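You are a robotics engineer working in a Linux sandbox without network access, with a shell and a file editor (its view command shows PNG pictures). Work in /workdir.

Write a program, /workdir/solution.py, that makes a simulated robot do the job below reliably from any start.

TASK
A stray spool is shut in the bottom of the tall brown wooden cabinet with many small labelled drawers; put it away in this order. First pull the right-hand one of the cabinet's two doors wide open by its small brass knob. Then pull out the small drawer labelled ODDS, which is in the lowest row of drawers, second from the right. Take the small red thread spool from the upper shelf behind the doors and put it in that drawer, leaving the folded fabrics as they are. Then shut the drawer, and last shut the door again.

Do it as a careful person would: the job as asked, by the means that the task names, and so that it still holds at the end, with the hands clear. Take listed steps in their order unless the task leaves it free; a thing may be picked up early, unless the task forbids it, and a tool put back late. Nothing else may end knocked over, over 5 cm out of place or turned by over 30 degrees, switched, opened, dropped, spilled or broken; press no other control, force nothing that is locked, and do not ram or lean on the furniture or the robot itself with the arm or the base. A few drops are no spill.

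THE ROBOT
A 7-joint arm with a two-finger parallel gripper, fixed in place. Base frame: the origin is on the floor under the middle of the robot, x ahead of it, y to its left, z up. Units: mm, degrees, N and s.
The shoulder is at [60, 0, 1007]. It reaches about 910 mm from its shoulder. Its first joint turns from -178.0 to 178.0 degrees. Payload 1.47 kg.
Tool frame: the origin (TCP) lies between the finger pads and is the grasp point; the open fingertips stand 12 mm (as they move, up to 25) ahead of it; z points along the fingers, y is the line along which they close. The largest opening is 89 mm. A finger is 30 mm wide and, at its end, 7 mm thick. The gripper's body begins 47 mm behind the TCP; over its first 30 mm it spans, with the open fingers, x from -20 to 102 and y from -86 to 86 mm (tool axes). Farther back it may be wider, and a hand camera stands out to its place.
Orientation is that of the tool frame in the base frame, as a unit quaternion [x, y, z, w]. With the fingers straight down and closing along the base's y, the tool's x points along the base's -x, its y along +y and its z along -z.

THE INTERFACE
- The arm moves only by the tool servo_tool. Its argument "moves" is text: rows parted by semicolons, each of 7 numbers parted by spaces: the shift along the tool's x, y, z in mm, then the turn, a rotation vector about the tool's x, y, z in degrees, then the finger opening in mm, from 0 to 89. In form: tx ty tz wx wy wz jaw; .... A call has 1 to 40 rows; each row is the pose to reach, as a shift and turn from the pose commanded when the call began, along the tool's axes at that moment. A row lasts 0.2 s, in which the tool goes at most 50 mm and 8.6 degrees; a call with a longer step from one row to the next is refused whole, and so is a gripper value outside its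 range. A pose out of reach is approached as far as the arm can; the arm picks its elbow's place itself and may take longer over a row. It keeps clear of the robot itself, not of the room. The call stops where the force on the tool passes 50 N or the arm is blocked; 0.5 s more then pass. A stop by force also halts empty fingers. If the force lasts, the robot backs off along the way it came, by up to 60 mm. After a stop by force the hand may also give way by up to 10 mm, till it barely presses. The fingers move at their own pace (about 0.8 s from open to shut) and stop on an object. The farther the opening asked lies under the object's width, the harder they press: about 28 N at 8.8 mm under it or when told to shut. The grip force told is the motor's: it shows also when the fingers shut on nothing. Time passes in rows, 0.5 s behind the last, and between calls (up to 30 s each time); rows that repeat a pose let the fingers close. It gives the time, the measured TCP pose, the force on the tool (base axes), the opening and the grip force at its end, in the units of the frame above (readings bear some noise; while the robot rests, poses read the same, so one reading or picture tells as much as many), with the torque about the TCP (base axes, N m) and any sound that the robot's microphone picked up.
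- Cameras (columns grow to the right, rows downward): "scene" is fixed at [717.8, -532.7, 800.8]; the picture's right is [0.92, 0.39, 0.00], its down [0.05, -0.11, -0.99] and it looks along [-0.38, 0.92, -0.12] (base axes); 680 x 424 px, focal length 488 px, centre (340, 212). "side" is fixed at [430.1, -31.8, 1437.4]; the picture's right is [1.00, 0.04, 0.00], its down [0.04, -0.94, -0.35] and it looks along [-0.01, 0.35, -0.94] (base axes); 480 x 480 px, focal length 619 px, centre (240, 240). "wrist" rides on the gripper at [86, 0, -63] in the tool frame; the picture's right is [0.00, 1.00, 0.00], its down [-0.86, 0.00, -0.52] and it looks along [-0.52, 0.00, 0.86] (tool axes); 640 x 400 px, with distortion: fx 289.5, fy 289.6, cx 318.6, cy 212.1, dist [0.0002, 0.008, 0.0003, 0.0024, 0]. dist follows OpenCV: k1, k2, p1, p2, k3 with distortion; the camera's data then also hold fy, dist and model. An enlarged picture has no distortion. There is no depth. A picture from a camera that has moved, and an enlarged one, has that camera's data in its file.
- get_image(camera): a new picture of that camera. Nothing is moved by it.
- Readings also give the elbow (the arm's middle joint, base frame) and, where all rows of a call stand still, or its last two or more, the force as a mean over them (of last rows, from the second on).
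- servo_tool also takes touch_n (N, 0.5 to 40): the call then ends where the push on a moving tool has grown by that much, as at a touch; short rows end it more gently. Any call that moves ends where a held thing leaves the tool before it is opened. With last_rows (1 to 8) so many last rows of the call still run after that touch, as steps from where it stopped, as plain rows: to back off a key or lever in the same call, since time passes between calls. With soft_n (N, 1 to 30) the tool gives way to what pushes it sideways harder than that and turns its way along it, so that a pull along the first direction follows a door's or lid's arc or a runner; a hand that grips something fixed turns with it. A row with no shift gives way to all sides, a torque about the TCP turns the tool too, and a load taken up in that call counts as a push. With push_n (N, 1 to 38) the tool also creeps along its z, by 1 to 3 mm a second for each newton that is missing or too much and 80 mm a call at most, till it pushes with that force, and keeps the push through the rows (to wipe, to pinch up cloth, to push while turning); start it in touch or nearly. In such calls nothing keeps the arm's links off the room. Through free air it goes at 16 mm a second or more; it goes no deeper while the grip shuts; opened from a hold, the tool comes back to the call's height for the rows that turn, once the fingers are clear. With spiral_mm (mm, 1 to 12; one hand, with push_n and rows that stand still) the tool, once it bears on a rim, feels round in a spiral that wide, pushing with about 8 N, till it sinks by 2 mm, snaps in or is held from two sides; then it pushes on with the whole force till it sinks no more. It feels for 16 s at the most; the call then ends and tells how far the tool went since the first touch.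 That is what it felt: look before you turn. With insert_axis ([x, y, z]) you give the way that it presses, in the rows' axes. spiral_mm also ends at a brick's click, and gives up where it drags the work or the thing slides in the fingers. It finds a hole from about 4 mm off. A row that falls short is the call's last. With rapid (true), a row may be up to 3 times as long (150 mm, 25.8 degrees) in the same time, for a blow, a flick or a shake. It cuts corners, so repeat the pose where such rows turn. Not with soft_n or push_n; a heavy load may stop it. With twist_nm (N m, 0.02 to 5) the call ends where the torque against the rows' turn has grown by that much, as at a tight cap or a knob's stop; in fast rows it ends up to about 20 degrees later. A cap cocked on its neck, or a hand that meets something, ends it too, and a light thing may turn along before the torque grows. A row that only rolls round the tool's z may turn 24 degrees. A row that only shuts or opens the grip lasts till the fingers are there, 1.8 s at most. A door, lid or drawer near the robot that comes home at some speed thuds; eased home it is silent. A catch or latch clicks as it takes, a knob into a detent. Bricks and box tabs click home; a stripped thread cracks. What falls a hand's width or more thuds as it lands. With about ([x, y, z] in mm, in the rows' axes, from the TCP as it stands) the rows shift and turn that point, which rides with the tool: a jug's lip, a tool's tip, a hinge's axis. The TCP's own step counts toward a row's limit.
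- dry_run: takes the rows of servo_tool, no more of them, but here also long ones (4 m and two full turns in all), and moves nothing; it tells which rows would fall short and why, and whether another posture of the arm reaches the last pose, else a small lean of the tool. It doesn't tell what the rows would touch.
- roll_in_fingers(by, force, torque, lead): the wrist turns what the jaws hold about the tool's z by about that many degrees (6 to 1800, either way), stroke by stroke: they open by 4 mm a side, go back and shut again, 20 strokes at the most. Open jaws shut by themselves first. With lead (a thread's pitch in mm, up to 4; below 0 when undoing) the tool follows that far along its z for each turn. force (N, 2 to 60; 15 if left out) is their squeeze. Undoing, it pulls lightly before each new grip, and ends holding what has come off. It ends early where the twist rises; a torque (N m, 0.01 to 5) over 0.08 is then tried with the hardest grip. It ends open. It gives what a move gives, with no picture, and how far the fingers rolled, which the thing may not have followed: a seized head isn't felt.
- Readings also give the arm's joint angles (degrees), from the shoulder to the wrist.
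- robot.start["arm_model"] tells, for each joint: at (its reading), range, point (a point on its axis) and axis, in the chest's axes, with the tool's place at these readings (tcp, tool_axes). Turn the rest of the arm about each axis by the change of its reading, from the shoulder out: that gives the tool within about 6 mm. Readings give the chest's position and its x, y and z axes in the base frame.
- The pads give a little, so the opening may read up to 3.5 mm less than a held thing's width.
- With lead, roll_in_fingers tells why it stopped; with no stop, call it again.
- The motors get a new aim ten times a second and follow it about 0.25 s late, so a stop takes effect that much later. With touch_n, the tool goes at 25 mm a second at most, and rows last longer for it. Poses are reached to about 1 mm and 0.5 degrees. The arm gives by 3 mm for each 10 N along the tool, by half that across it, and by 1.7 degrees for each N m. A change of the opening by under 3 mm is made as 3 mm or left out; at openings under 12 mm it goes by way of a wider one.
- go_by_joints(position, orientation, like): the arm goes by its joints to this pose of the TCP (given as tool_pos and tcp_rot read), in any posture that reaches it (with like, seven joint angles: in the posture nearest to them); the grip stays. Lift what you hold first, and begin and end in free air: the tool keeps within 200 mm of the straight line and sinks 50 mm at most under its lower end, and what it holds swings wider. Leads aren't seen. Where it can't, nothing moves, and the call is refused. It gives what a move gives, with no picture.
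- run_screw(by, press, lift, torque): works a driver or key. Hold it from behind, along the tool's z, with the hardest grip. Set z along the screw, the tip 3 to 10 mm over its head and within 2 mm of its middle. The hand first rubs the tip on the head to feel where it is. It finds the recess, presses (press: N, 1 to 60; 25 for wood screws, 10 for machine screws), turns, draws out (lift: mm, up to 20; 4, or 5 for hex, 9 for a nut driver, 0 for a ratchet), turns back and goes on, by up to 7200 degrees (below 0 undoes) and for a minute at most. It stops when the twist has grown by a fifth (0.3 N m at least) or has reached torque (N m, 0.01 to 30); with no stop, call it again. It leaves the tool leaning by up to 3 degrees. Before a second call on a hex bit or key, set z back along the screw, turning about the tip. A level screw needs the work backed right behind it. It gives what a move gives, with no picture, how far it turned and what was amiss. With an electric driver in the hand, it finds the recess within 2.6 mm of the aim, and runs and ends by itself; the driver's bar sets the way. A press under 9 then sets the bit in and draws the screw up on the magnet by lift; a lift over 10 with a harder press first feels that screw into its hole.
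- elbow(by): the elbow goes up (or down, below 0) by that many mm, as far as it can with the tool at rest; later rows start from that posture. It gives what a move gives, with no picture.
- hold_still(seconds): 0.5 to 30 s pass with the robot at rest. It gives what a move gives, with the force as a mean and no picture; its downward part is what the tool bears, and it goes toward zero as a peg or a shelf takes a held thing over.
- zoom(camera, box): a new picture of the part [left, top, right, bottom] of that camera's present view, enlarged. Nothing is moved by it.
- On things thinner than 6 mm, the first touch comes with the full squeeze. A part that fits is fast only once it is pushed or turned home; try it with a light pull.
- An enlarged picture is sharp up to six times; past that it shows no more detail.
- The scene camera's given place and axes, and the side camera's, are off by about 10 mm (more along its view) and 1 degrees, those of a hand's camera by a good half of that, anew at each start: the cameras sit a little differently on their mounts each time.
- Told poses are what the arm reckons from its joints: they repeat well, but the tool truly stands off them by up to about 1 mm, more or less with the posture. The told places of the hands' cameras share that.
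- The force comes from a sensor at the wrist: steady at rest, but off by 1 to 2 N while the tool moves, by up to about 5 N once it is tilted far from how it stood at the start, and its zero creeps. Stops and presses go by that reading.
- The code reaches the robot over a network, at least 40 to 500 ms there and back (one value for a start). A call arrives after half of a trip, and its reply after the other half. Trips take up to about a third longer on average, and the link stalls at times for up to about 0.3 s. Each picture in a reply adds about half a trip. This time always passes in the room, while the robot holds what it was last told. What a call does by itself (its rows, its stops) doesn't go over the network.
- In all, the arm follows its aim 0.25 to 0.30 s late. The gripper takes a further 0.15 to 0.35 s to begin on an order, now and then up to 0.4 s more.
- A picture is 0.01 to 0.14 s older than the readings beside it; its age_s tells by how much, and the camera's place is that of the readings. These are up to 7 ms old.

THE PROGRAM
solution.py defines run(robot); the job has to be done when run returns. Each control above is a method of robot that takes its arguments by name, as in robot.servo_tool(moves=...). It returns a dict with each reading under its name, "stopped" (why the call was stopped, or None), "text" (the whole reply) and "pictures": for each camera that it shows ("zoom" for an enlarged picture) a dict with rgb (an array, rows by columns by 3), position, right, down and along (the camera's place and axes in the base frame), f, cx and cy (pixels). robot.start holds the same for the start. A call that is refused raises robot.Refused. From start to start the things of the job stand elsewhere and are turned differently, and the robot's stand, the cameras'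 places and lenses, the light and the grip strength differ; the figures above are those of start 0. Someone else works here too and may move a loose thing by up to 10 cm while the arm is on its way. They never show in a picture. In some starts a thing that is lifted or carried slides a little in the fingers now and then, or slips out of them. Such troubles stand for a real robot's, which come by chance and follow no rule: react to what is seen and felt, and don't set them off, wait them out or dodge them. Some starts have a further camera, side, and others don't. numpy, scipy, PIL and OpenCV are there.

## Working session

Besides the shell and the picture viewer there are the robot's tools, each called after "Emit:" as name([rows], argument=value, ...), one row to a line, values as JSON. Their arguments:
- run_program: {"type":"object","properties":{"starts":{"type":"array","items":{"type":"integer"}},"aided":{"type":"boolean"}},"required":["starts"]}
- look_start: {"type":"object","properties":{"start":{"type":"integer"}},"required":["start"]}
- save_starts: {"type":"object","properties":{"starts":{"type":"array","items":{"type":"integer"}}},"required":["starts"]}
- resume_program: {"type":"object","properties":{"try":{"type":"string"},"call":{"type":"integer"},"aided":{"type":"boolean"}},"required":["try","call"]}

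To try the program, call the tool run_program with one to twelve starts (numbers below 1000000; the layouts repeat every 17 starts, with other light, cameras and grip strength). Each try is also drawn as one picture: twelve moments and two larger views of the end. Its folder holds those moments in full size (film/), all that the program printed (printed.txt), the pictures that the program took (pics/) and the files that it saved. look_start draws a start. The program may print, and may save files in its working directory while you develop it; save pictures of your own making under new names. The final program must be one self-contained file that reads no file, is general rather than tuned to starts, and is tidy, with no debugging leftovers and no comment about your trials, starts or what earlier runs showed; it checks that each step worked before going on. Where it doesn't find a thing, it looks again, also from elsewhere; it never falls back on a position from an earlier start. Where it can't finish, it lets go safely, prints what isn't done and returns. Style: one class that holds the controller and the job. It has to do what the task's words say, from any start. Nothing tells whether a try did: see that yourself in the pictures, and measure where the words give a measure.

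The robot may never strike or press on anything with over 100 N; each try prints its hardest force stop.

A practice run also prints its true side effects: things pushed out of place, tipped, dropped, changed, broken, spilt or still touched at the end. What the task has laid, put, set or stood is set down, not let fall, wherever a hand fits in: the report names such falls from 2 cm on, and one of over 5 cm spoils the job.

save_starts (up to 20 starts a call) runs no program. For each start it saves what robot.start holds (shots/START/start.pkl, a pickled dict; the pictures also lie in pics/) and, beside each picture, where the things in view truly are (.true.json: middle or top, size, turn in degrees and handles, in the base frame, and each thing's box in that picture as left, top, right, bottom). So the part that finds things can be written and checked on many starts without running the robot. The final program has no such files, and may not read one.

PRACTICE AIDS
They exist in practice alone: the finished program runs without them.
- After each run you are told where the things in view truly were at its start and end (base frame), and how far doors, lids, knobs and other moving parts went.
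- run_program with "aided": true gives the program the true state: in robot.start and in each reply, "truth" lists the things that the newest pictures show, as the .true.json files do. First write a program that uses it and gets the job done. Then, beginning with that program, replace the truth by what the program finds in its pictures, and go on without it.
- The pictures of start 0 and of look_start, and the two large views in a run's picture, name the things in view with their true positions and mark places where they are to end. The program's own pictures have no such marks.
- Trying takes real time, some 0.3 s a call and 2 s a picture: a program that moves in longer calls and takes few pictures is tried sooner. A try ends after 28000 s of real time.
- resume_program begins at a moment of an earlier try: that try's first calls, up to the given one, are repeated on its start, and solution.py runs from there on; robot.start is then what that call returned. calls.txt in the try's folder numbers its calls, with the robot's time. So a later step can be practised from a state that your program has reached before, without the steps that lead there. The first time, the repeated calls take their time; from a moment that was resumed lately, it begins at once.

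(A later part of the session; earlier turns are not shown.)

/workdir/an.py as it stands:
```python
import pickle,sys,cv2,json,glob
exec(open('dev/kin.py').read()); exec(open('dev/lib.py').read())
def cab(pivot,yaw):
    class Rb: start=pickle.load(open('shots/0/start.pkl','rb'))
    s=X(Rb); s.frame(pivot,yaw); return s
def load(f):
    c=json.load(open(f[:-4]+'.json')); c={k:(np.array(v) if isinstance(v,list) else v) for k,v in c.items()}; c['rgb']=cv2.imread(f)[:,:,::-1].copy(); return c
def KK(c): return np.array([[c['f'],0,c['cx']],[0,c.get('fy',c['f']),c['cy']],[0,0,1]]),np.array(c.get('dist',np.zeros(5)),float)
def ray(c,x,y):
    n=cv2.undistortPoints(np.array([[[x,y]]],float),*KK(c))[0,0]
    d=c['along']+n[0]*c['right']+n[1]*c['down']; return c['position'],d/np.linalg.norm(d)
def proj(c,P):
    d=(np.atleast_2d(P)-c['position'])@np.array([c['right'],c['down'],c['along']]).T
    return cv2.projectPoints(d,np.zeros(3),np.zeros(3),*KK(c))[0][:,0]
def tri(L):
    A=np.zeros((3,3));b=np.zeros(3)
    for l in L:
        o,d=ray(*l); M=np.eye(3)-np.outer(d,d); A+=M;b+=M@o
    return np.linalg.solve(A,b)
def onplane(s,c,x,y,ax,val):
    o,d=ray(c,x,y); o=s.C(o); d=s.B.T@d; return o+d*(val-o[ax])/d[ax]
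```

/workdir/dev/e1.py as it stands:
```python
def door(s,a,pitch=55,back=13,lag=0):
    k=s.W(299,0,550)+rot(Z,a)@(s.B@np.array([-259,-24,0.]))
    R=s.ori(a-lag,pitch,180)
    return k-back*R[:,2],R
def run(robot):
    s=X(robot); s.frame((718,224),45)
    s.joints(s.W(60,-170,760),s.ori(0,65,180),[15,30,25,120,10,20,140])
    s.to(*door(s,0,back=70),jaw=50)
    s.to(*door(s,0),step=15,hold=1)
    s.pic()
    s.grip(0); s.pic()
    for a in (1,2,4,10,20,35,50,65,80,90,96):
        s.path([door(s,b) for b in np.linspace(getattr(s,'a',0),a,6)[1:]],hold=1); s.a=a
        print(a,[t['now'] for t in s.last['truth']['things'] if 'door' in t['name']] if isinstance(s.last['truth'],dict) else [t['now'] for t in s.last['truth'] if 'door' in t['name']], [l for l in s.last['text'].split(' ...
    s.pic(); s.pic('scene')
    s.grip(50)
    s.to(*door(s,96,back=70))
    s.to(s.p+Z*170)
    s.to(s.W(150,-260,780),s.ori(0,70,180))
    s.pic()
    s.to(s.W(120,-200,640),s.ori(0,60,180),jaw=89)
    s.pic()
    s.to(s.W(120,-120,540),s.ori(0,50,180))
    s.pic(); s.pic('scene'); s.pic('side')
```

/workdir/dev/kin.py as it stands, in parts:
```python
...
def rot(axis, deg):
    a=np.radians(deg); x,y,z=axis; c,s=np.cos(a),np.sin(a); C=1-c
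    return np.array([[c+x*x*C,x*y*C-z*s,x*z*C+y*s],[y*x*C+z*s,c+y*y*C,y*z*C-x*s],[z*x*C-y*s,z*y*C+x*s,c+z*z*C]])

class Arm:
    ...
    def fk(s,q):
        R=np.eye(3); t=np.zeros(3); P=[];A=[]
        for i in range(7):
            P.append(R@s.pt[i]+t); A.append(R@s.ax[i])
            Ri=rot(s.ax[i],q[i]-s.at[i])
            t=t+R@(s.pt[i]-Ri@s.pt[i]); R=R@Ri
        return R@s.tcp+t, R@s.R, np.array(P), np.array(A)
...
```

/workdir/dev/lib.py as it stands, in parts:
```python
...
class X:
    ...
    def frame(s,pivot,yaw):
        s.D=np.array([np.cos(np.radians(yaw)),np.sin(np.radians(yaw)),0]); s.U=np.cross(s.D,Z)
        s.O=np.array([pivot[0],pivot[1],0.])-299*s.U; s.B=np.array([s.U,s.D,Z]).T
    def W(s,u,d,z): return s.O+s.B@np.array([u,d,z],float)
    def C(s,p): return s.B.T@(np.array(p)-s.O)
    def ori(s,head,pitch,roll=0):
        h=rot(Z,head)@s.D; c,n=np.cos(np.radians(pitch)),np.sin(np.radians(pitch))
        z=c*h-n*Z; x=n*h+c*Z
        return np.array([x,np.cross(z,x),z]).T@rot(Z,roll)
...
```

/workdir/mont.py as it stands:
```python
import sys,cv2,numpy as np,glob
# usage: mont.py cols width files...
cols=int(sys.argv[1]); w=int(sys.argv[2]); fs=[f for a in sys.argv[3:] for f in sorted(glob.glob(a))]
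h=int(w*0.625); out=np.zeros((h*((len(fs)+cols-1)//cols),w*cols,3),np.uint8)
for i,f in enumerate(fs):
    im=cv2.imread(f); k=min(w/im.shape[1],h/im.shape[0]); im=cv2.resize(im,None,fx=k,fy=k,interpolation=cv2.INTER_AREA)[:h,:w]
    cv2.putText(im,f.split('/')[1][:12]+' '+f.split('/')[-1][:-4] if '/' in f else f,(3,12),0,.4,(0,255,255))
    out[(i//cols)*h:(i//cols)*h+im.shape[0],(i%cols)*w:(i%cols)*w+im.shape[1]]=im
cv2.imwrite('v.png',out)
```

Emit:
run_program(starts=[0], aided=true)

```text
start 0: the program ran to its end; ended at 50 s after 30 calls; force stops 0; side effects: none; picture: runs/004_start0/film.png
truly, at the start (base frame, mm): button cabinet right door middle [618.0, 335.0, 381.0], turned to 0.0 degrees (shut 0.0, open 100.0); odds drawer middle [646.0, 406.0, 728.0], slid to 0.0 (shut 0.0, open 144.0); black large button drawer middle [562.0, 491.0, 898.0], slid to 0.0 (shut 0.0, open 144.0); chalk drawer middle [562.0, 491.0, 813.0], slid to 0.0 (shut 0.0, open 144.0); thimbles drawer middle [646.0, 406.0, 898.0], slid to 0.0 (shut 0.0, open 144.0); tapes drawer middle [646.0, 406.0, 813.0], slid to 0.0 (shut 0.0, open 144.0); brown large button drawer middle [562.0, 491.0, 983.0], slid to 0.0 (shut 0.0, open 144.0); spares drawer middle [562.0, 491.0, 728.0], slid to 0.0 (shut 0.0, open 144.0); grey large button drawer middle [477.0, 576.0, 898.0], slid to 0.0 (shut 0.0, open 144.0); blanks drawer middle [477.0, 576.0, 813.0], slid to 0.0 (shut 0.0, open 144.0); beige large button drawer middle [646.0, 406.0, 983.0], slid to 0.0 (shut 0.0, open 144.0); purple large button drawer middle [477.0, 576.0, 983.0], slid to 0.0 (shut 0.0, open 144.0); spools drawer middle [477.0, 576.0, 728.0], slid to 0.0 (shut 0.0, open 144.0); yellow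 large button drawer middle [562.0, 491.0, 1068.0], slid to 0.0 (shut 0.0, open 144.0); snaps drawer middle [731.0, 321.0, 898.0], slid to 0.0 (shut 0.0, open 144.0); tabs drawer middle [731.0, 321.0, 813.0], slid to 0.0 (shut 0.0, open 144.0)
truly, at the end (base frame, mm): button cabinet right door middle [618.0, 113.0, 381.0], turned to 96.2 degrees (shut 0.0, open 100.0); odds drawer middle [646.0, 406.0, 728.0], slid to 0.0 (shut 0.0, open 144.0); small plastic thread spool middle [629.0, 397.0, 402.0], turned -45.0 degrees; spares drawer middle [562.0, 491.0, 728.0], slid to 0.0 (shut 0.0, open 144.0); mends drawer middle [731.0, 321.0, 728.0], slid to 0.0 (shut 0.0, open 144.0); carded fat quarter middle [700.0, 454.0, 405.0], turned -45.0 degrees; carded fat quarter middle [700.0, 454.0, 388.0], turned -45.0 degrees; tapes drawer middle [646.0, 406.0, 813.0], slid to 0.0 (shut 0.0, open 144.0); button cabinet left door middle [406.0, 547.0, 381.0], turned to 0.0 degrees (shut 0.0, open 100.0); carded fat quarter middle [580.0, 574.0, 405.0], turned -45.0 degrees; carded fat quarter middle [580.0, 574.0, 388.0], turned -45.0 degrees; chalk drawer middle [562.0, 491.0, 813.0], slid to 0.0 (shut 0.0, open 144.0); tabs drawer middle [731.0, 321.0, 813.0], slid to 0.0 (shut 0.0, open 144.0); spools drawer middle [477.0, 576.0, 728.0], slid to 0.0 (shut 0.0, open 144.0); thimbles drawer middle [646.0, 406.0, 898.0], slid to 0.0 (shut 0.0, open 144.0); blanks drawer middle [477.0, 576.0, 813.0], slid to 0.0 (shut 0.0, open 144.0)
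truly, parts that move: button cabinet right door turns from 0 (shut) to 100 (open) degrees: 0 at the start, 0 to 96.2 on the way, 96.2 at the end; odds drawer slides from 0 (shut) to 144 (open) mm: 0 at the start, 0 to 0 on the way, 0 at the end; black large button drawer slides from 0 (shut) to 144 (open) mm: 0 at the start, 0 to 0 on the way, 0 at the end; chalk drawer slides from 0 (shut) to 144 (open) mm: 0 at the start, 0 to 0 on the way, 0 at the end; thimbles drawer slides from 0 (shut) to 144 (open) mm: 0 at the start, 0 to 0 on the way, 0 at the end; tapes drawer slides from 0 (shut) to 144 (open) mm: 0 at the start, 0 to 0 on the way, 0 at the end; brown large button drawer slides from 0 (shut) to 144 (open) mm: 0 at the start, 0 to 0 on the way, 0 at the end; spares drawer slides from 0 (shut) to 144 (open) mm: 0 at the start, 0 to 0 on the way, 0 at the end
t 17.0 pos [ 40.7 -40.1 560.9] F [ 2.1 -0.6  0.7] T [-0.02, 0.05, -0.26] w 23.6 28.3 q [20.8, 72.8, 22.3, 107.7, 12.8, -32.9, 141.5] stop None
2 [1.9, 0.0] []
path t 18.9 pos [ 42.3 -49.2 561.1] F [0.9 1.8 0.1] T [-0.11, -0.08, 0.2] w 23.6 28.1 q [18.5, 72.6, 22.9, 109.9, 9.8, -33.5, 140.5] stop None
4 [4.0, 0.0] []
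path t 21.0 pos [ 48.6 -75.3 561.2] F [1.9 1.1 0.1] T [0.07, 0.17, 0.2] w 23.6 27.9 q [12.7, 71.8, 23.0, 115.2, -0.2, -33.9, 139.7] stop None
10 [9.9, 0.0] []
path t 22.9 pos [  65.4 -117.9  561.2] F [1.1 1.1 0. ] T [0.08, 0.19, 0.22] w 23.6 27.6 q [1.1, 71.0, 23.8, 121.4, -14.6, -30.7, 133.7] stop None
20 [19.9, 0.0] []
path t 24.9 pos [ 104.  -173.7  561. ] F [-0.6  1.3  0.4] T [-0.03, -0.1, 0.11] w 23.6 28.0 q [-19.6, 71.7, 27.3, 124.3, -35.1, -16.5, 123.2] stop None
35 [34.9, 0.0] []
path t 26.9 pos [ 156.  -218.1  561.3] F [-1.3 -0.8  0.3] T [0.0, 0.13, 0.29] w 23.6 27.8 q [-43.0, 77.5, 38.0, 120.2, -48.2, 10.3, 107.2] stop None
50 [49.8, 0.0] []
path t 28.9 pos [ 217.8 -247.8  561. ] F [-0.8 -1.6  0.8] T [-0.01, 0.2, 0.26] w 23.6 27.8 q [-51.9, 81.5, 45.6, 110.1, -44.0, 34.6, 84.9] stop None
65 [64.9] []
path t 30.9 pos [ 285.5 -260.4  561.1] F [-0.2 -2.5  0.6] T [0.03, 0.12, 0.33] w 23.6 27.9 q [-48.8, 84.9, 49.3, 92.2, -41.0, 55.8, 66.2] stop None
80 [80.1] []
path t 32.9 pos [ 330.5 -258.7  561.1] F [-0.1 -3.7  0.2] T [0.18, -0.04, 0.16] w 23.6 27.9 q [-41.7, 87.9, 49.8, 75.6, -39.2, 68.6, 53.8] stop None
90 [90.0] []
path t 34.9 pos [ 357.4 -254.3  561.2] F [-0.6 -2.6  0.3] T [-0.14, 0.18, 0.27] w 23.6 27.5 q [-35.5, 90.6, 49.5, 62.6, -38.5, 76.4, 45.9] stop None
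96 [96.0] []
path t 37.2 pos [ 356.6 -252.8  561.2] F [ 0.3  0.6 -0.2] T [-0.01, 0.06, 0.05] w 49.9 0.0 q [-35.3, 90.6, 49.5, 62.5, -38.4, 76.3, 45.9] stop None
path t 38.4 pos [ 390.1 -249.8  607.7] F [ 0.5 -0.2  0. ] T [0.08, 0.0, -0.02] w 49.9 0.0 q [-34.2, 88.5, 52.1, 56.1, -37.5, 83.5, 44.4] stop None
path t 40.4 pos [ 389.9 -249.8  777.7] F [0.6 0.4 0.2] T [0.01, 0.06, 0.04] w 49.9 0.0 q [-41.0, 70.3, 58.6, 67.5, -30.4, 92.7, 50.1] stop None
path t 44.6 pos [ 149.7 -260.1  780.2] F [ 0.2 -0.2 -0.2] T [0.04, 0.0, 0.0] w 49.9 0.0 q [-52.0, 12.0, 65.9, 158.7, -9.1, -0.6, 155.7] stop None
path t 47.0 pos [ 120.1 -199.7  639.9] F [0.1 0.3 0.2] T [-0.04, 0.05, -0.01] w 88.8 0.0 q [-1.0, 50.0, 22.3, 144.6, 0.2, -37.8, 144.3] stop None
path t 49.1 pos [ 119.3 -119.4  540.2] F [0.3 0.3 0.2] T [-0.03, 0.07, 0.0] w 88.8 0.1 q [0.9, 78.9, 22.6, 117.2, -7.4, -45.3, 140.7] stop None
```

```bash
cd /workdir; head -6 runs/004_start0/printed.txt; ls runs/004_start0/pics/*.png | xargs -n1 basename | tr '\n' ' '; python3 mont.py 3 600 $(ls runs/004_start0/pics/*.png | grep -v /000_)
```

```text
ik [ 13.3  19.1  25.6 149.4  20.4 -12.4 149.9] True
joints t 6.5 pos [  60.3 -169.8  759.7] F [ 0.1  0.1 -0.2] T [-0.01, 0.02, -0.01] w 88.8 0.0 q [12.6, 19.4, 27.7, 148.8, 26.9, -12.3, 144.5] stop None
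path t 8.7 pos [ 39.3 -63.9 608.1] F [0.1 0.4 0.1] T [-0.04, 0.05, -0.01] w 49.9 0.0 q [19.9, 63.2, 23.2, 119.2, 15.6, -35.5, 144.0] stop None
path t 10.5 pos [ 39.1 -31.4 561.3] F [-0.5 -0.1  0.2] T [-0.07, -0.02, -0.06] w 49.9 0.1 q [23.2, 73.0, 21.6, 105.6, 15.8, -32.3, 142.5] stop None
path t 12.6 pos [ 39.4 -31.3 561.3] F [ 1.5 -0.8  0.6] T [0.03, 0.1, -0.23] w 23.6 28.3 q [23.2, 73.0, 21.5, 105.6, 15.8, -32.3, 142.5] stop None
path t 15.0 pos [ 40.1 -35.9 560.9] F [1.2 0.6 0.2] T [0.06, 0.11, 0.18] w 23.6 27.9 q [21.9, 72.9, 22.0, 106.8, 14.1, -32.7, 142.0] stop None
000_scene.png 000_side.png 000_wrist.png 005_wrist.png 008_wrist.png 023_wrist.png 024_scene.png 030_wrist.png 032_wrist.png 034_wrist.png 035_scene.png 036_side.png 
```

View /workdir/v.png

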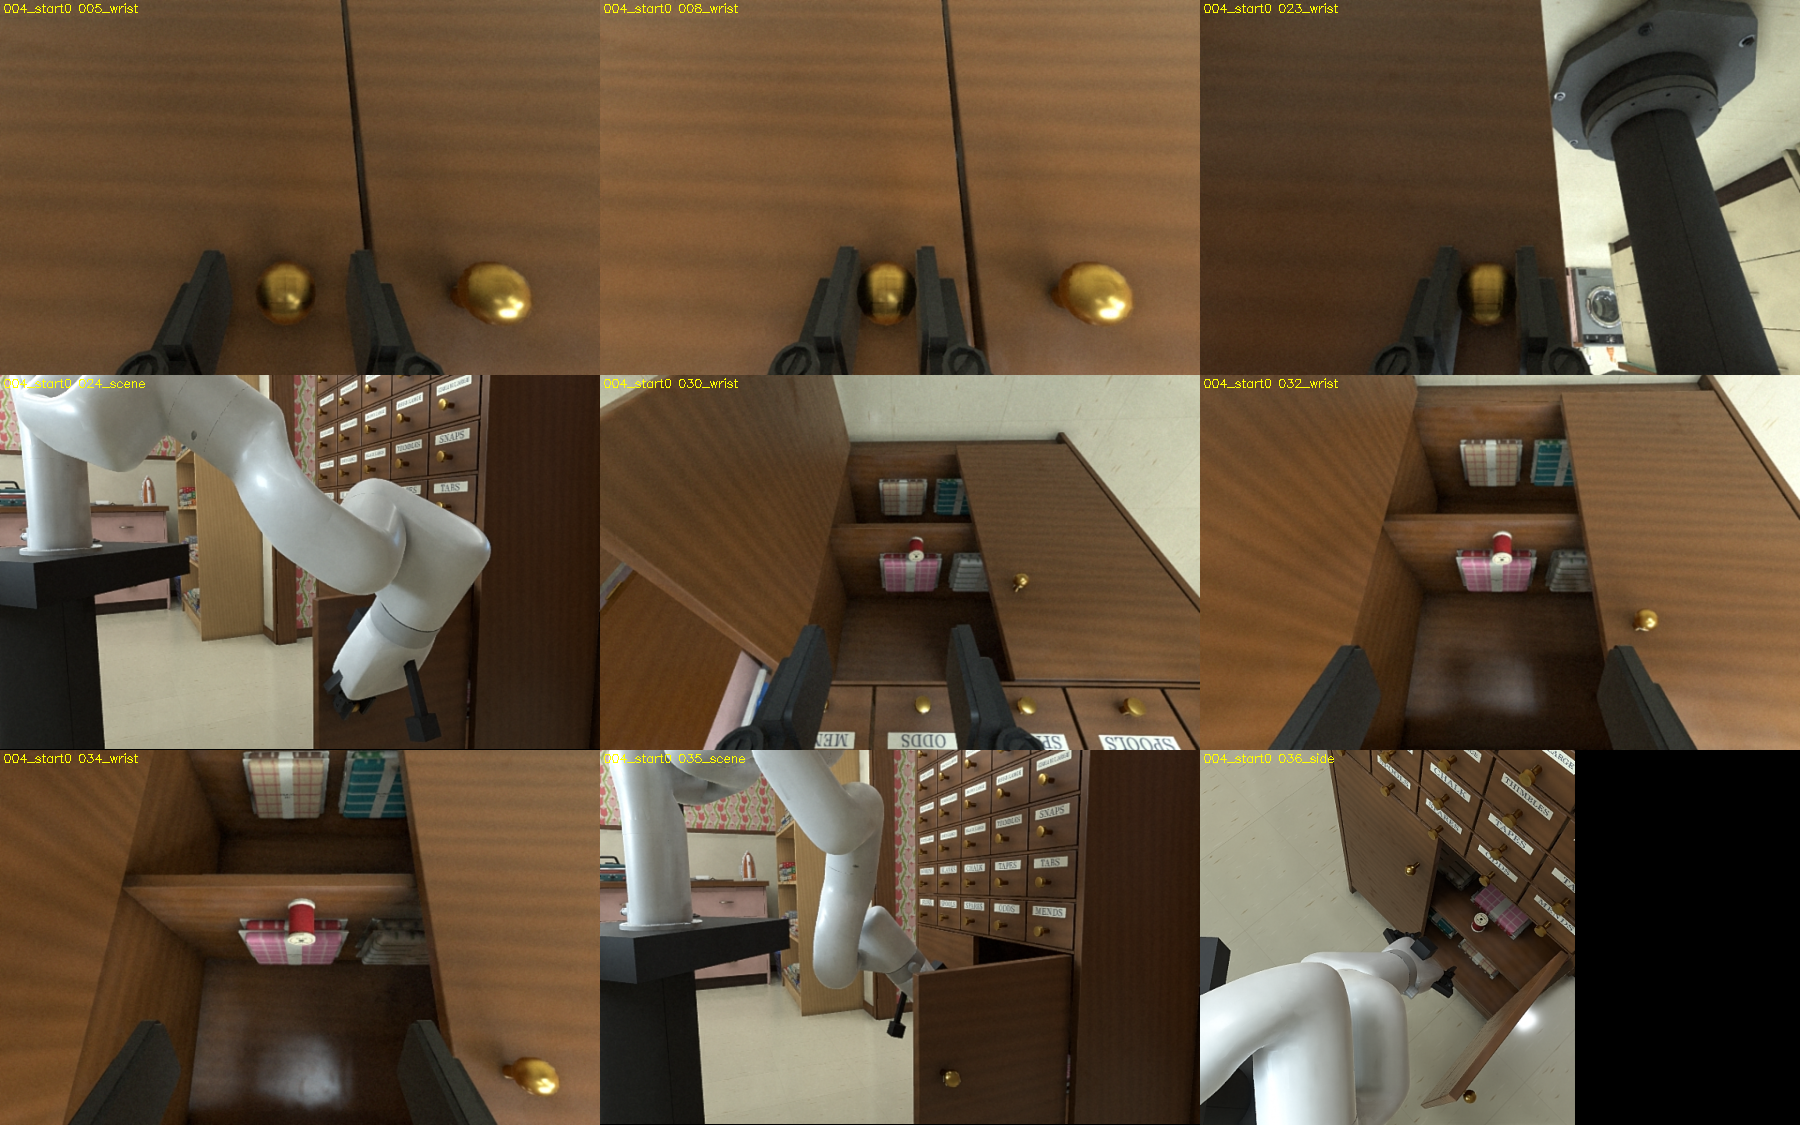

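```bash
cd /workdir
cat > t.py <<'E'
exec(open('an.py').read())
exec(open('dev/e1.py').read())
s=cab((718,224),45)
def follow(q,poses,soft=30,gain=0.0):
    q=np.array(q,float)
    for p,R in poses:
        for k in range(3):
            pp,RR,P,A=s.arm.fk(q)
            e=np.r_[(p-pp)/1000,Rot.from_matrix(R@RR.T).as_rotvec()*0.3]
            J=np.vstack([np.cross(A,pp-P).T/1000,0.3*A.T]); Ji=np.linalg.pinv(J)
            push=np.clip(s.arm.lim[:,0]+soft-q,0,None)-np.clip(q-s.arm.lim[:,1]+soft,0,None)
            q=q+np.degrees(Ji@e)+gain*(np.eye(7)-Ji@J)@push
    return q
q=[23.2, 73.0, 21.5, 105.6, 15.8, -32.3, 142.5]; a0=0
for a in (10,20,35,50,65,80,90,96):
    q=follow(q,[door(s,b) for b in np.linspace(a0,a,10)]); a0=a; print(a,q)
def line(q,p1,R1,**k):
    p0,R0=s.arm.fk(q)[:2]; w=Rot.from_matrix(R0.T@R1).as_rotvec()
    return follow(q,[(p0+(p1-p0)*t,R0@Rot.from_rotvec(w*t).as_matrix()) for t in np.linspace(0,1,30)],**k)
for g in (0,0.1,.5):
  print(line([-41.0, 70.3, 58.6, 67.5, -30.4, 92.7, 50.1],s.W(150,-260,780),s.ori(0,70,180),gain=g),[-52.0, 12.0, 65.9, 158.7, -9.1, -0.6, 155.7])
  print(line([-52.0, 12.0, 65.9, 158.7, -9.1, -0.6, 155.7],s.W(120,-200,640),s.ori(0,60,180),gain=g),[-1.0, 50.0, 22.3, 144.6, 0.2, -37.8, 144.3])
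  print(line([-1.0, 50.0, 22.3, 144.6, 0.2, -37.8, 144.3],s.W(120,-120,540),s.ori(0,50,180),gain=g),[0.9, 78.9, 22.6, 117.2, -7.4, -45.3, 140.7])
  print(line([12.6, 19.4, 27.7, 148.8, 26.9, -12.3, 144.5],s.W(40,-90,620),s.ori(0,55,180),gain=g),[16.9, 60.5, 24.8, 125.9, 14.3, -39.0, 144.2])
E
python3 t.py
```

```text
10 [ 12.   71.9  23.7 115.2   0.7 -33.5 138.4]
20 [  0.8  71.1  24.1 121.5 -13.8 -30.5 133.3]
35 [-19.4  71.6  27.  124.2 -35.4 -16.5 124.1]
50 [-42.3  76.8  37.5 120.5 -46.3   9.4 106.5]
65 [-51.4  80.9  45.  110.4 -43.6  33.6  85.1]
80 [-48.7  84.3  48.7  92.9 -40.4  54.5  66.6]
90 [-42.   87.6  49.7  76.3 -39.3  67.8  54.4]
96 [-35.9  90.6  49.8  63.1 -39.   76.1  46.5]
[-51.   11.5  65.8 158.7  -5.7  -0.5 153.4] [-52.0, 12.0, 65.9, 158.7, -9.1, -0.6, 155.7]
[ -0.5  49.7  21.7 144.7  -0.3 -37.6 145.5] [-1.0, 50.0, 22.3, 144.6, 0.2, -37.8, 144.3]
[  1.9  78.5  21.6 117.2  -7.9 -45.4 142.7] [0.9, 78.9, 22.6, 117.2, -7.4, -45.3, 140.7]
[ 16.5  60.7  25.5 125.7  15.3 -39.  143. ] [16.9, 60.5, 24.8, 125.9, 14.3, -39.0, 144.2]
[-50.8  11.4  65.9 158.7  -4.4  -0.5 152.5] [-52.0, 12.0, 65.9, 158.7, -9.1, -0.6, 155.7]
[ -3.8  50.8  25.7 144.6   4.  -37.7 140. ] [-1.0, 50.0, 22.3, 144.6, 0.2, -37.8, 144.3]
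[  1.9  78.5  21.6 117.2  -7.9 -45.4 142.7] [0.9, 78.9, 22.6, 117.2, -7.4, -45.3, 140.7]
[ 16.5  60.7  25.5 125.7  15.3 -39.  143. ] [16.9, 60.5, 24.8, 125.9, 14.3, -39.0, 144.2]
[-50.2  11.1  66.2 158.7  -0.5  -0.6 149.5] [-52.0, 12.0, 65.9, 158.7, -9.1, -0.6, 155.7]
[ -6.1  51.8  28.4 144.5   6.9 -37.9 136.1] [-1.0, 50.0, 22.3, 144.6, 0.2, -37.8, 144.3]
[  1.9  78.5  21.6 117.2  -7.9 -45.4 142.7] [0.9, 78.9, 22.6, 117.2, -7.4, -45.3, 140.7]
[ 16.5  60.7  25.5 125.7  15.3 -39.  143. ] [16.9, 60.5, 24.8, 125.9, 14.3, -39.0, 144.2]
```

```bash
cd /workdir; cat > t.py <<'E'
exec(open('an.py').read())
s=cab((718,224),45); a=s.arm
def frames(q):
    R=np.eye(3); t=np.zeros(3); F=[(R,t)]
    _,_,P0,A0=a.fk(np.zeros(7))
    for i in range(7):
        Ri=rot(A0[i],q[i]); t=t+R@(P0[i]-Ri@P0[i]); R=R@Ri; F.append((R,t))
    return F
S=np.array([0,0,0.])
balls=[(1,60,0,1007,55),(2,60,0,1120,50),(2,60,0,1200,50),(3,112,0,1300,55),(3,112,55,1300,50),(3,112,-55,1300,50),
(4,35,0,1400,45),(4,35,0,1470,42),(5,35,0,1540,40),(5,35,60,1642,42),(5,35,-60,1642,42),(6,35,0,1642,42),(6,-41,0,1642,42),(6,-41,0,1710,42),(7,-41,0,1790,42),(7,-41-86,0,1889-63,22)]
V=[('runs/004_start0/pics/024_scene.png',[-35.5, 90.6, 49.5, 62.6, -38.5, 76.4, 45.9]),('runs/004_start0/pics/035_scene.png',[0.9, 78.9, 22.6, 117.2, -7.4, -45.3, 140.7]),('runs/003_start0/pics/013_scene.png',[10.7, 60.7, 19.8, 100.6, -19.1, 20.9, 104.5]),('runs/004_start0/pics/036_side.png',[0.9, 78.9, 22.6, 117.2, -7.4, -45.3, 140.7])]
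ims=[]
for f,q in V:
    c=load(f); F=frames(q); im=cv2.resize(c['rgb'][:,:,::-1],None,fx=1.5,fy=1.5)
    for l,x,y,z,r in balls:
        p=F[l][0]@np.array([x,y,z])+F[l][1]; u=proj(c,p)[0]*1.5; rr=1.5*r*c['f']/((p-c['position'])@c['along'])
        if rr>0: cv2.circle(im,(int(u[0]),int(u[1])),int(rr),(0,255,0) if y==0 else (0,0,255) if y>0 else (255,0,0),1)
    o=np.zeros((640,800,3),np.uint8); im=im[-640:,:800]; o[:im.shape[0],:im.shape[1]]=im; ims.append(o)
cv2.imwrite('v.png',np.vstack([np.hstack(ims[:2]),np.hstack(ims[2:])]))
E
python3 t.py
```

```text
(no output)
```

View /workdir/v.png

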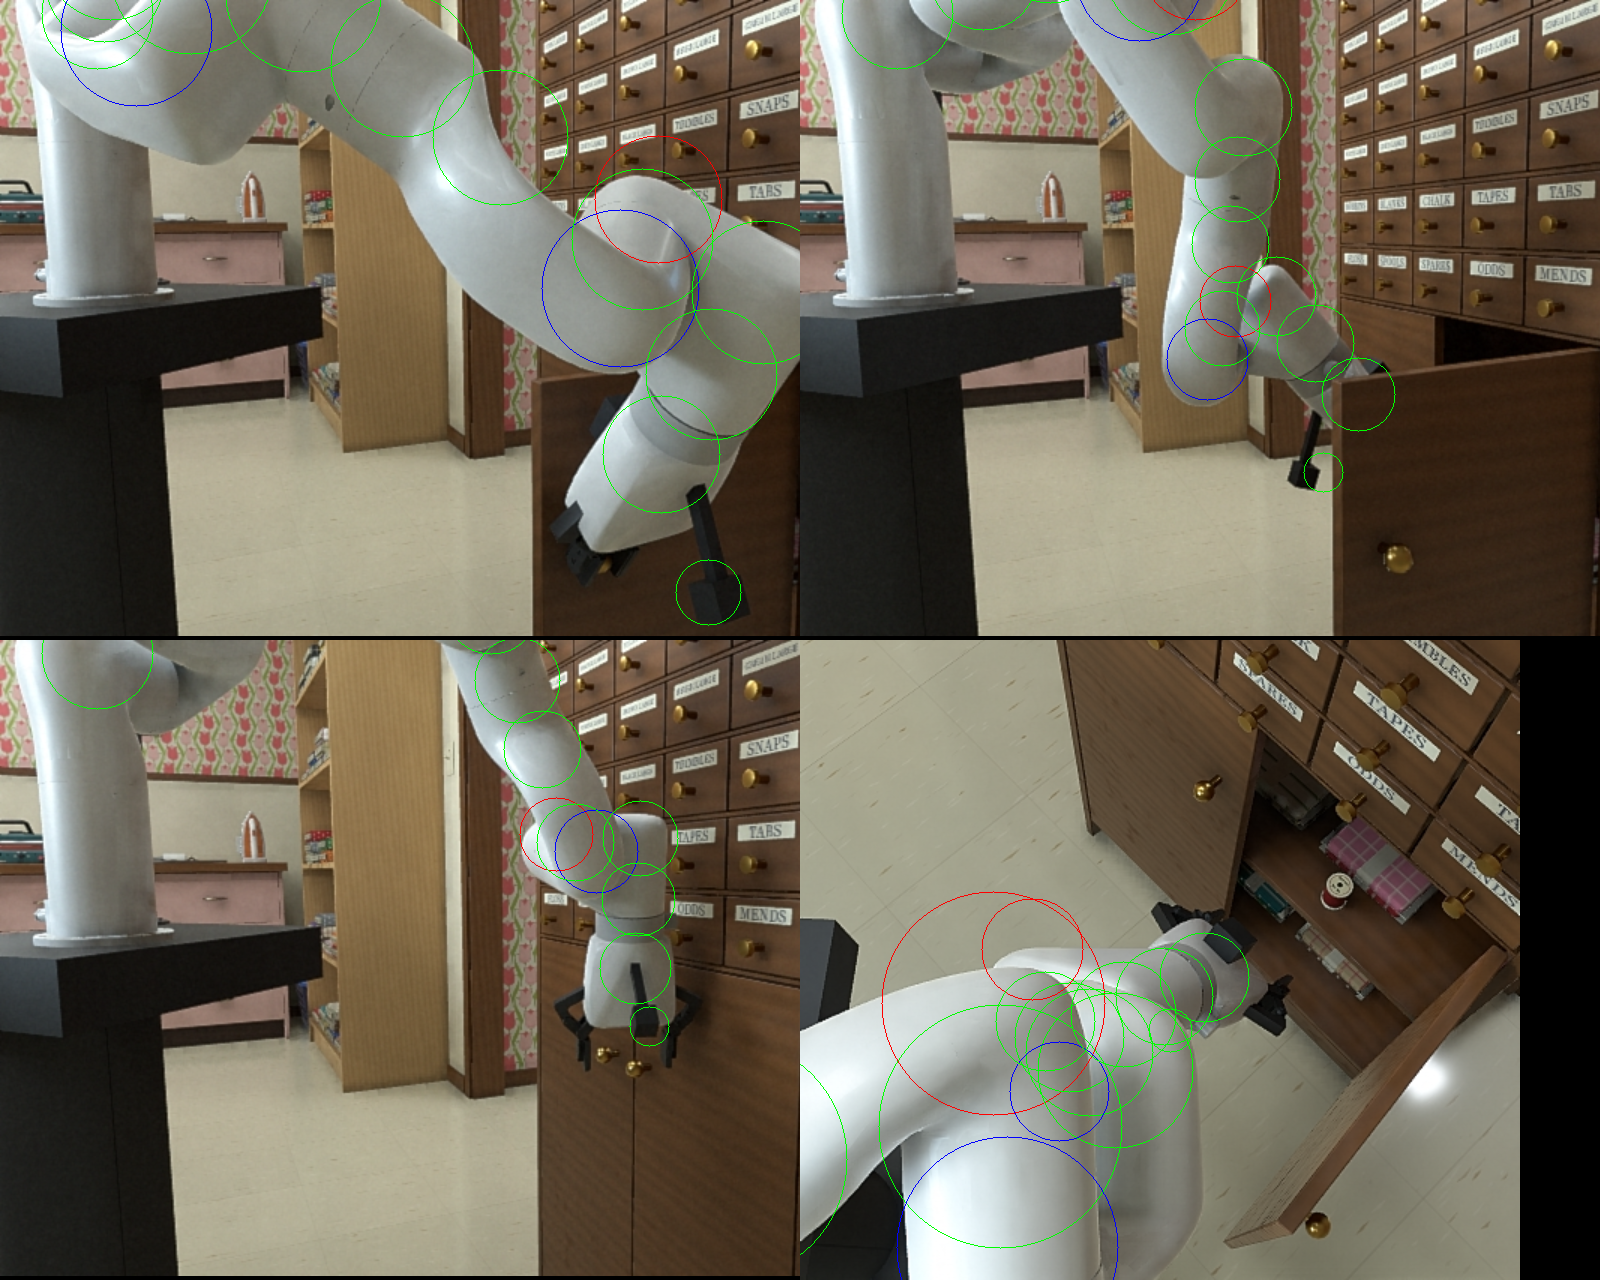

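```bash
cd /workdir; cat > dev/e2.py <<'E'
def run(robot):
    s=X(robot); s.frame((666,51),0)
    for q in ([57,-7.6,1,139,0,48,-20],[57,-7.6,1,139,0,48,160],[40,10,10,139,10,20,168],[20,30,30,135,60,-10,100],[30,30,0,130,150,-5,10],[30,35,0,130,168,20,0],[35,45,-20,135,120,30,30],[35,45,-20,135,115,31,32],[10,20,10,150,0,0,0]):
        q=np.array(q,float); p,R=s.arm.fk(q)[:2]; t=s.last['time_s']; q0=np.array(s.last['joint angles'])
        try: s.last=robot.go_by_joints(position=list(p),orientation=list(Rot.from_matrix(R).as_quat()),like=list(q))
        except robot.Refused as e: print(e); continue
        print(s.C(p),q,np.array(s.last['joint angles'])-q,np.array(s.last['tool_pos'])-p,'dt %.1f'%(s.last['time_s']-t),'max %.0f'%np.abs(q-q0).max())
    print(robot.dry_run(moves='0 0 100 0 0 0 89; 0 0 400 0 0 0 89; 0 0 900 0 0 0 89')['text'])
    print(robot.dry_run(moves='50 0 0 0 0 0 89; 100 0 0 0 0 0 89; -300 0 0 0 0 0 89')['text'])
E
cat dev/kin.py dev/lib.py dev/e2.py > solution.py
```

```text
(no output)
```

Emit:
run_program(starts=[9])

```text
start 9: the program ran to its end; ended at 21 s after 11 calls; force stops 0; side effects: none; picture: runs/005_start9/film.png
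truly, at the start (base frame, mm): button cabinet right door middle [674.0, 200.0, 381.0], turned to 0.0 degrees (shut 0.0, open 100.0); odds drawer middle [744.0, 230.0, 728.0], slid to 0.0 (shut 0.0, open 144.0)
truly, at the end (base frame, mm): button cabinet right door middle [674.0, 200.0, 381.0], turned to 0.0 degrees (shut 0.0, open 100.0); odds drawer middle [744.0, 230.0, 728.0], slid to 0.0 (shut 0.0, open 144.0); mends drawer middle [744.0, 110.0, 728.0], slid to 0.0 (shut 0.0, open 144.0); tabs drawer middle [744.0, 110.0, 813.0], slid to 0.0 (shut 0.0, open 144.0); tapes drawer middle [744.0, 230.0, 813.0], slid to 0.0 (shut 0.0, open 144.0); snaps drawer middle [744.0, 110.0, 898.0], slid to 0.0 (shut 0.0, open 144.0); spares drawer middle [744.0, 350.0, 728.0], slid to 0.0 (shut 0.0, open 144.0); thimbles drawer middle [744.0, 230.0, 898.0], slid to 0.0 (shut 0.0, open 144.0); chalk drawer middle [744.0, 350.0, 813.0], slid to 0.0 (shut 0.0, open 144.0); black large button drawer middle [744.0, 350.0, 898.0], slid to 0.0 (shut 0.0, open 144.0); cream large button drawer middle [744.0, 110.0, 983.0], slid to 0.0 (shut 0.0, open 144.0); beige large button drawer middle [744.0, 230.0, 983.0], slid to 0.0 (shut 0.0, open 144.0); spools drawer middle [744.0, 470.0, 728.0], slid to 0.0 (shut 0.0, open 144.0)
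truly, parts that move: button cabinet right door turns from 0 (shut) to 100 (open) degrees: 0 at the start, 0 to 0 on the way, 0 at the end; odds drawer slides from 0 (shut) to 144 (open) mm: 0 at the start, 0 to 0 on the way, 0 at the end; chalk drawer slides from 0 (shut) to 144 (open) mm: 0 at the start, 0 to 0 on the way, 0 at the end; spares drawer slides from 0 (shut) to 144 (open) mm: 0 at the start, 0 to 0 on the way, 0 at the end; black large button drawer slides from 0 (shut) to 144 (open) mm: 0 at the start, 0 to 0 on the way, 0 at the end; blanks drawer slides from 0 (shut) to 144 (open) mm: 0 at the start, 0 to 0 on the way, 0 at the end; tapes drawer slides from 0 (shut) to 144 (open) mm: 0 at the start, 0 to 0 on the way, 0 at the end; spools drawer slides from 0 (shut) to 144 (open) mm: 0 at the start, 0 to 0 on the way, 0 at the end
[  11.2 -393.6  889.9] [ 57.   -7.6   1.  139.    0.   48.  -20. ] [-3.   0.1  3.  -0.1  0.5  0.2 -0.4] [-0.3  0.3 -0.2] dt 2.8 max 102
[  11.1 -393.7  889.9] [ 57.   -7.6   1.  139.    0.   48.  160. ] [-7.2 -0.2  7.1  0.1  1.2 -0.1 -0.9] [ 0.3 -0.  -0.1] dt 4.4 max 180
[ -12.8 -310.6  806.4] [ 40.  10.  10. 139.  10.  20. 168.] [ 1.7  0.  -1.7 -0.1  0.4  0.4 -0.3] [-0.1 -0.4 -0.6] dt 1.4 max 28
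[  18.4 -245.9  728.4] [ 20.  30.  30. 135.  60. -10. 100.] [ 0.7  0.  -0.4 -0.6  2.2  0.2 -1.9] [0.6 0.4 0.5] dt 2.1 max 68
[ 199.9 -248.4  685.5] [ 30.  30.   0. 130. 150.  -5.  10.] [ 0.5  0.   0.1  0.2 -2.9 -0.2  3.5] [ 0.1 -0.   0. ] dt 2.5 max 88
[ 121.  -214.3  660.2] [ 30.  35.   0. 130. 168.  20.   0.] [ 1.3  0.  -1.1  0.1 -1.4  0.2  2. ] [-0.3 -0.2 -0.3] dt 1.4 max 25
[ 270.6 -247.3  594. ] [ 35.  45. -20. 135. 120.  30.  30.] [-1.4 -0.2  1.1 -0.2  0.2 -0.7 -0.7] [ 0.2 -0.2 -0.1] dt 1.7 max 47
[ 265.6 -252.   593.4] [ 35.  45. -20. 135. 115.  31.  32.] [-2.3 -0.5  1.9 -0.2 -0.1 -1.1 -1.1] [0.2 0.4 0.3] dt 1.0 max 5
[ 199.3 -230.3  713. ] [ 10.  20.  10. 150.   0.   0.   0.] [-0.2  0.   0.2 -0.2  0.5  0.4 -0.5] [0.4 0.4 0.3] dt 3.1 max 115
would fall short: row 3 (row 3: joint 2 at its end (1 is at the shoulder); short by 449.0 mm and 0.0 degrees; no clear posture reaches the last pose from here)
would fall short: row 3 (row 3: the arm would meet the robot's body; short by 76.0 mm and 0.0 degrees; no clear posture reaches the last pose from here)
```

```bash
cd /workdir
cat > t.py <<'E'
exec(open('an.py').read())
def rect(s,c,u0=-340,u1=340,z0=500,z1=1250,k=1.2):
    U,Zz=np.meshgrid(np.arange(u0,u1,1/k),np.arange(z1,z0,-1/k))
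    P=s.O+np.stack([U,0*U,Zz],-1)@s.B.T
    px=proj(c,P.reshape(-1,3)).reshape(*U.shape,2).astype(np.float32)
    im=cv2.remap(c['rgb'],px[...,0],px[...,1],cv2.INTER_CUBIC)[:,:,::-1].copy()
    for z in range(z0,z1,50): cv2.putText(im,str(z),(0,int((z1-z)*k)),0,.35,(0,255,255)); im[int((z1-z)*k)-1,:12]=255
    for u in range(-300,301,60): cv2.putText(im,str(u),(int((u-u0)*k),12),0,.35,(0,255,255)); im[:8,int((u-u0)*k)]=255
    return im
cv2.imwrite('v.png',np.hstack([rect(cab((616,-349),0),load('shots/13/pics/000_scene.png')),rect(cab((718,224),45),load('runs/003_start0/pics/015_wrist.png'))]))
E
python3 t.py
```

```text
(no output)
```

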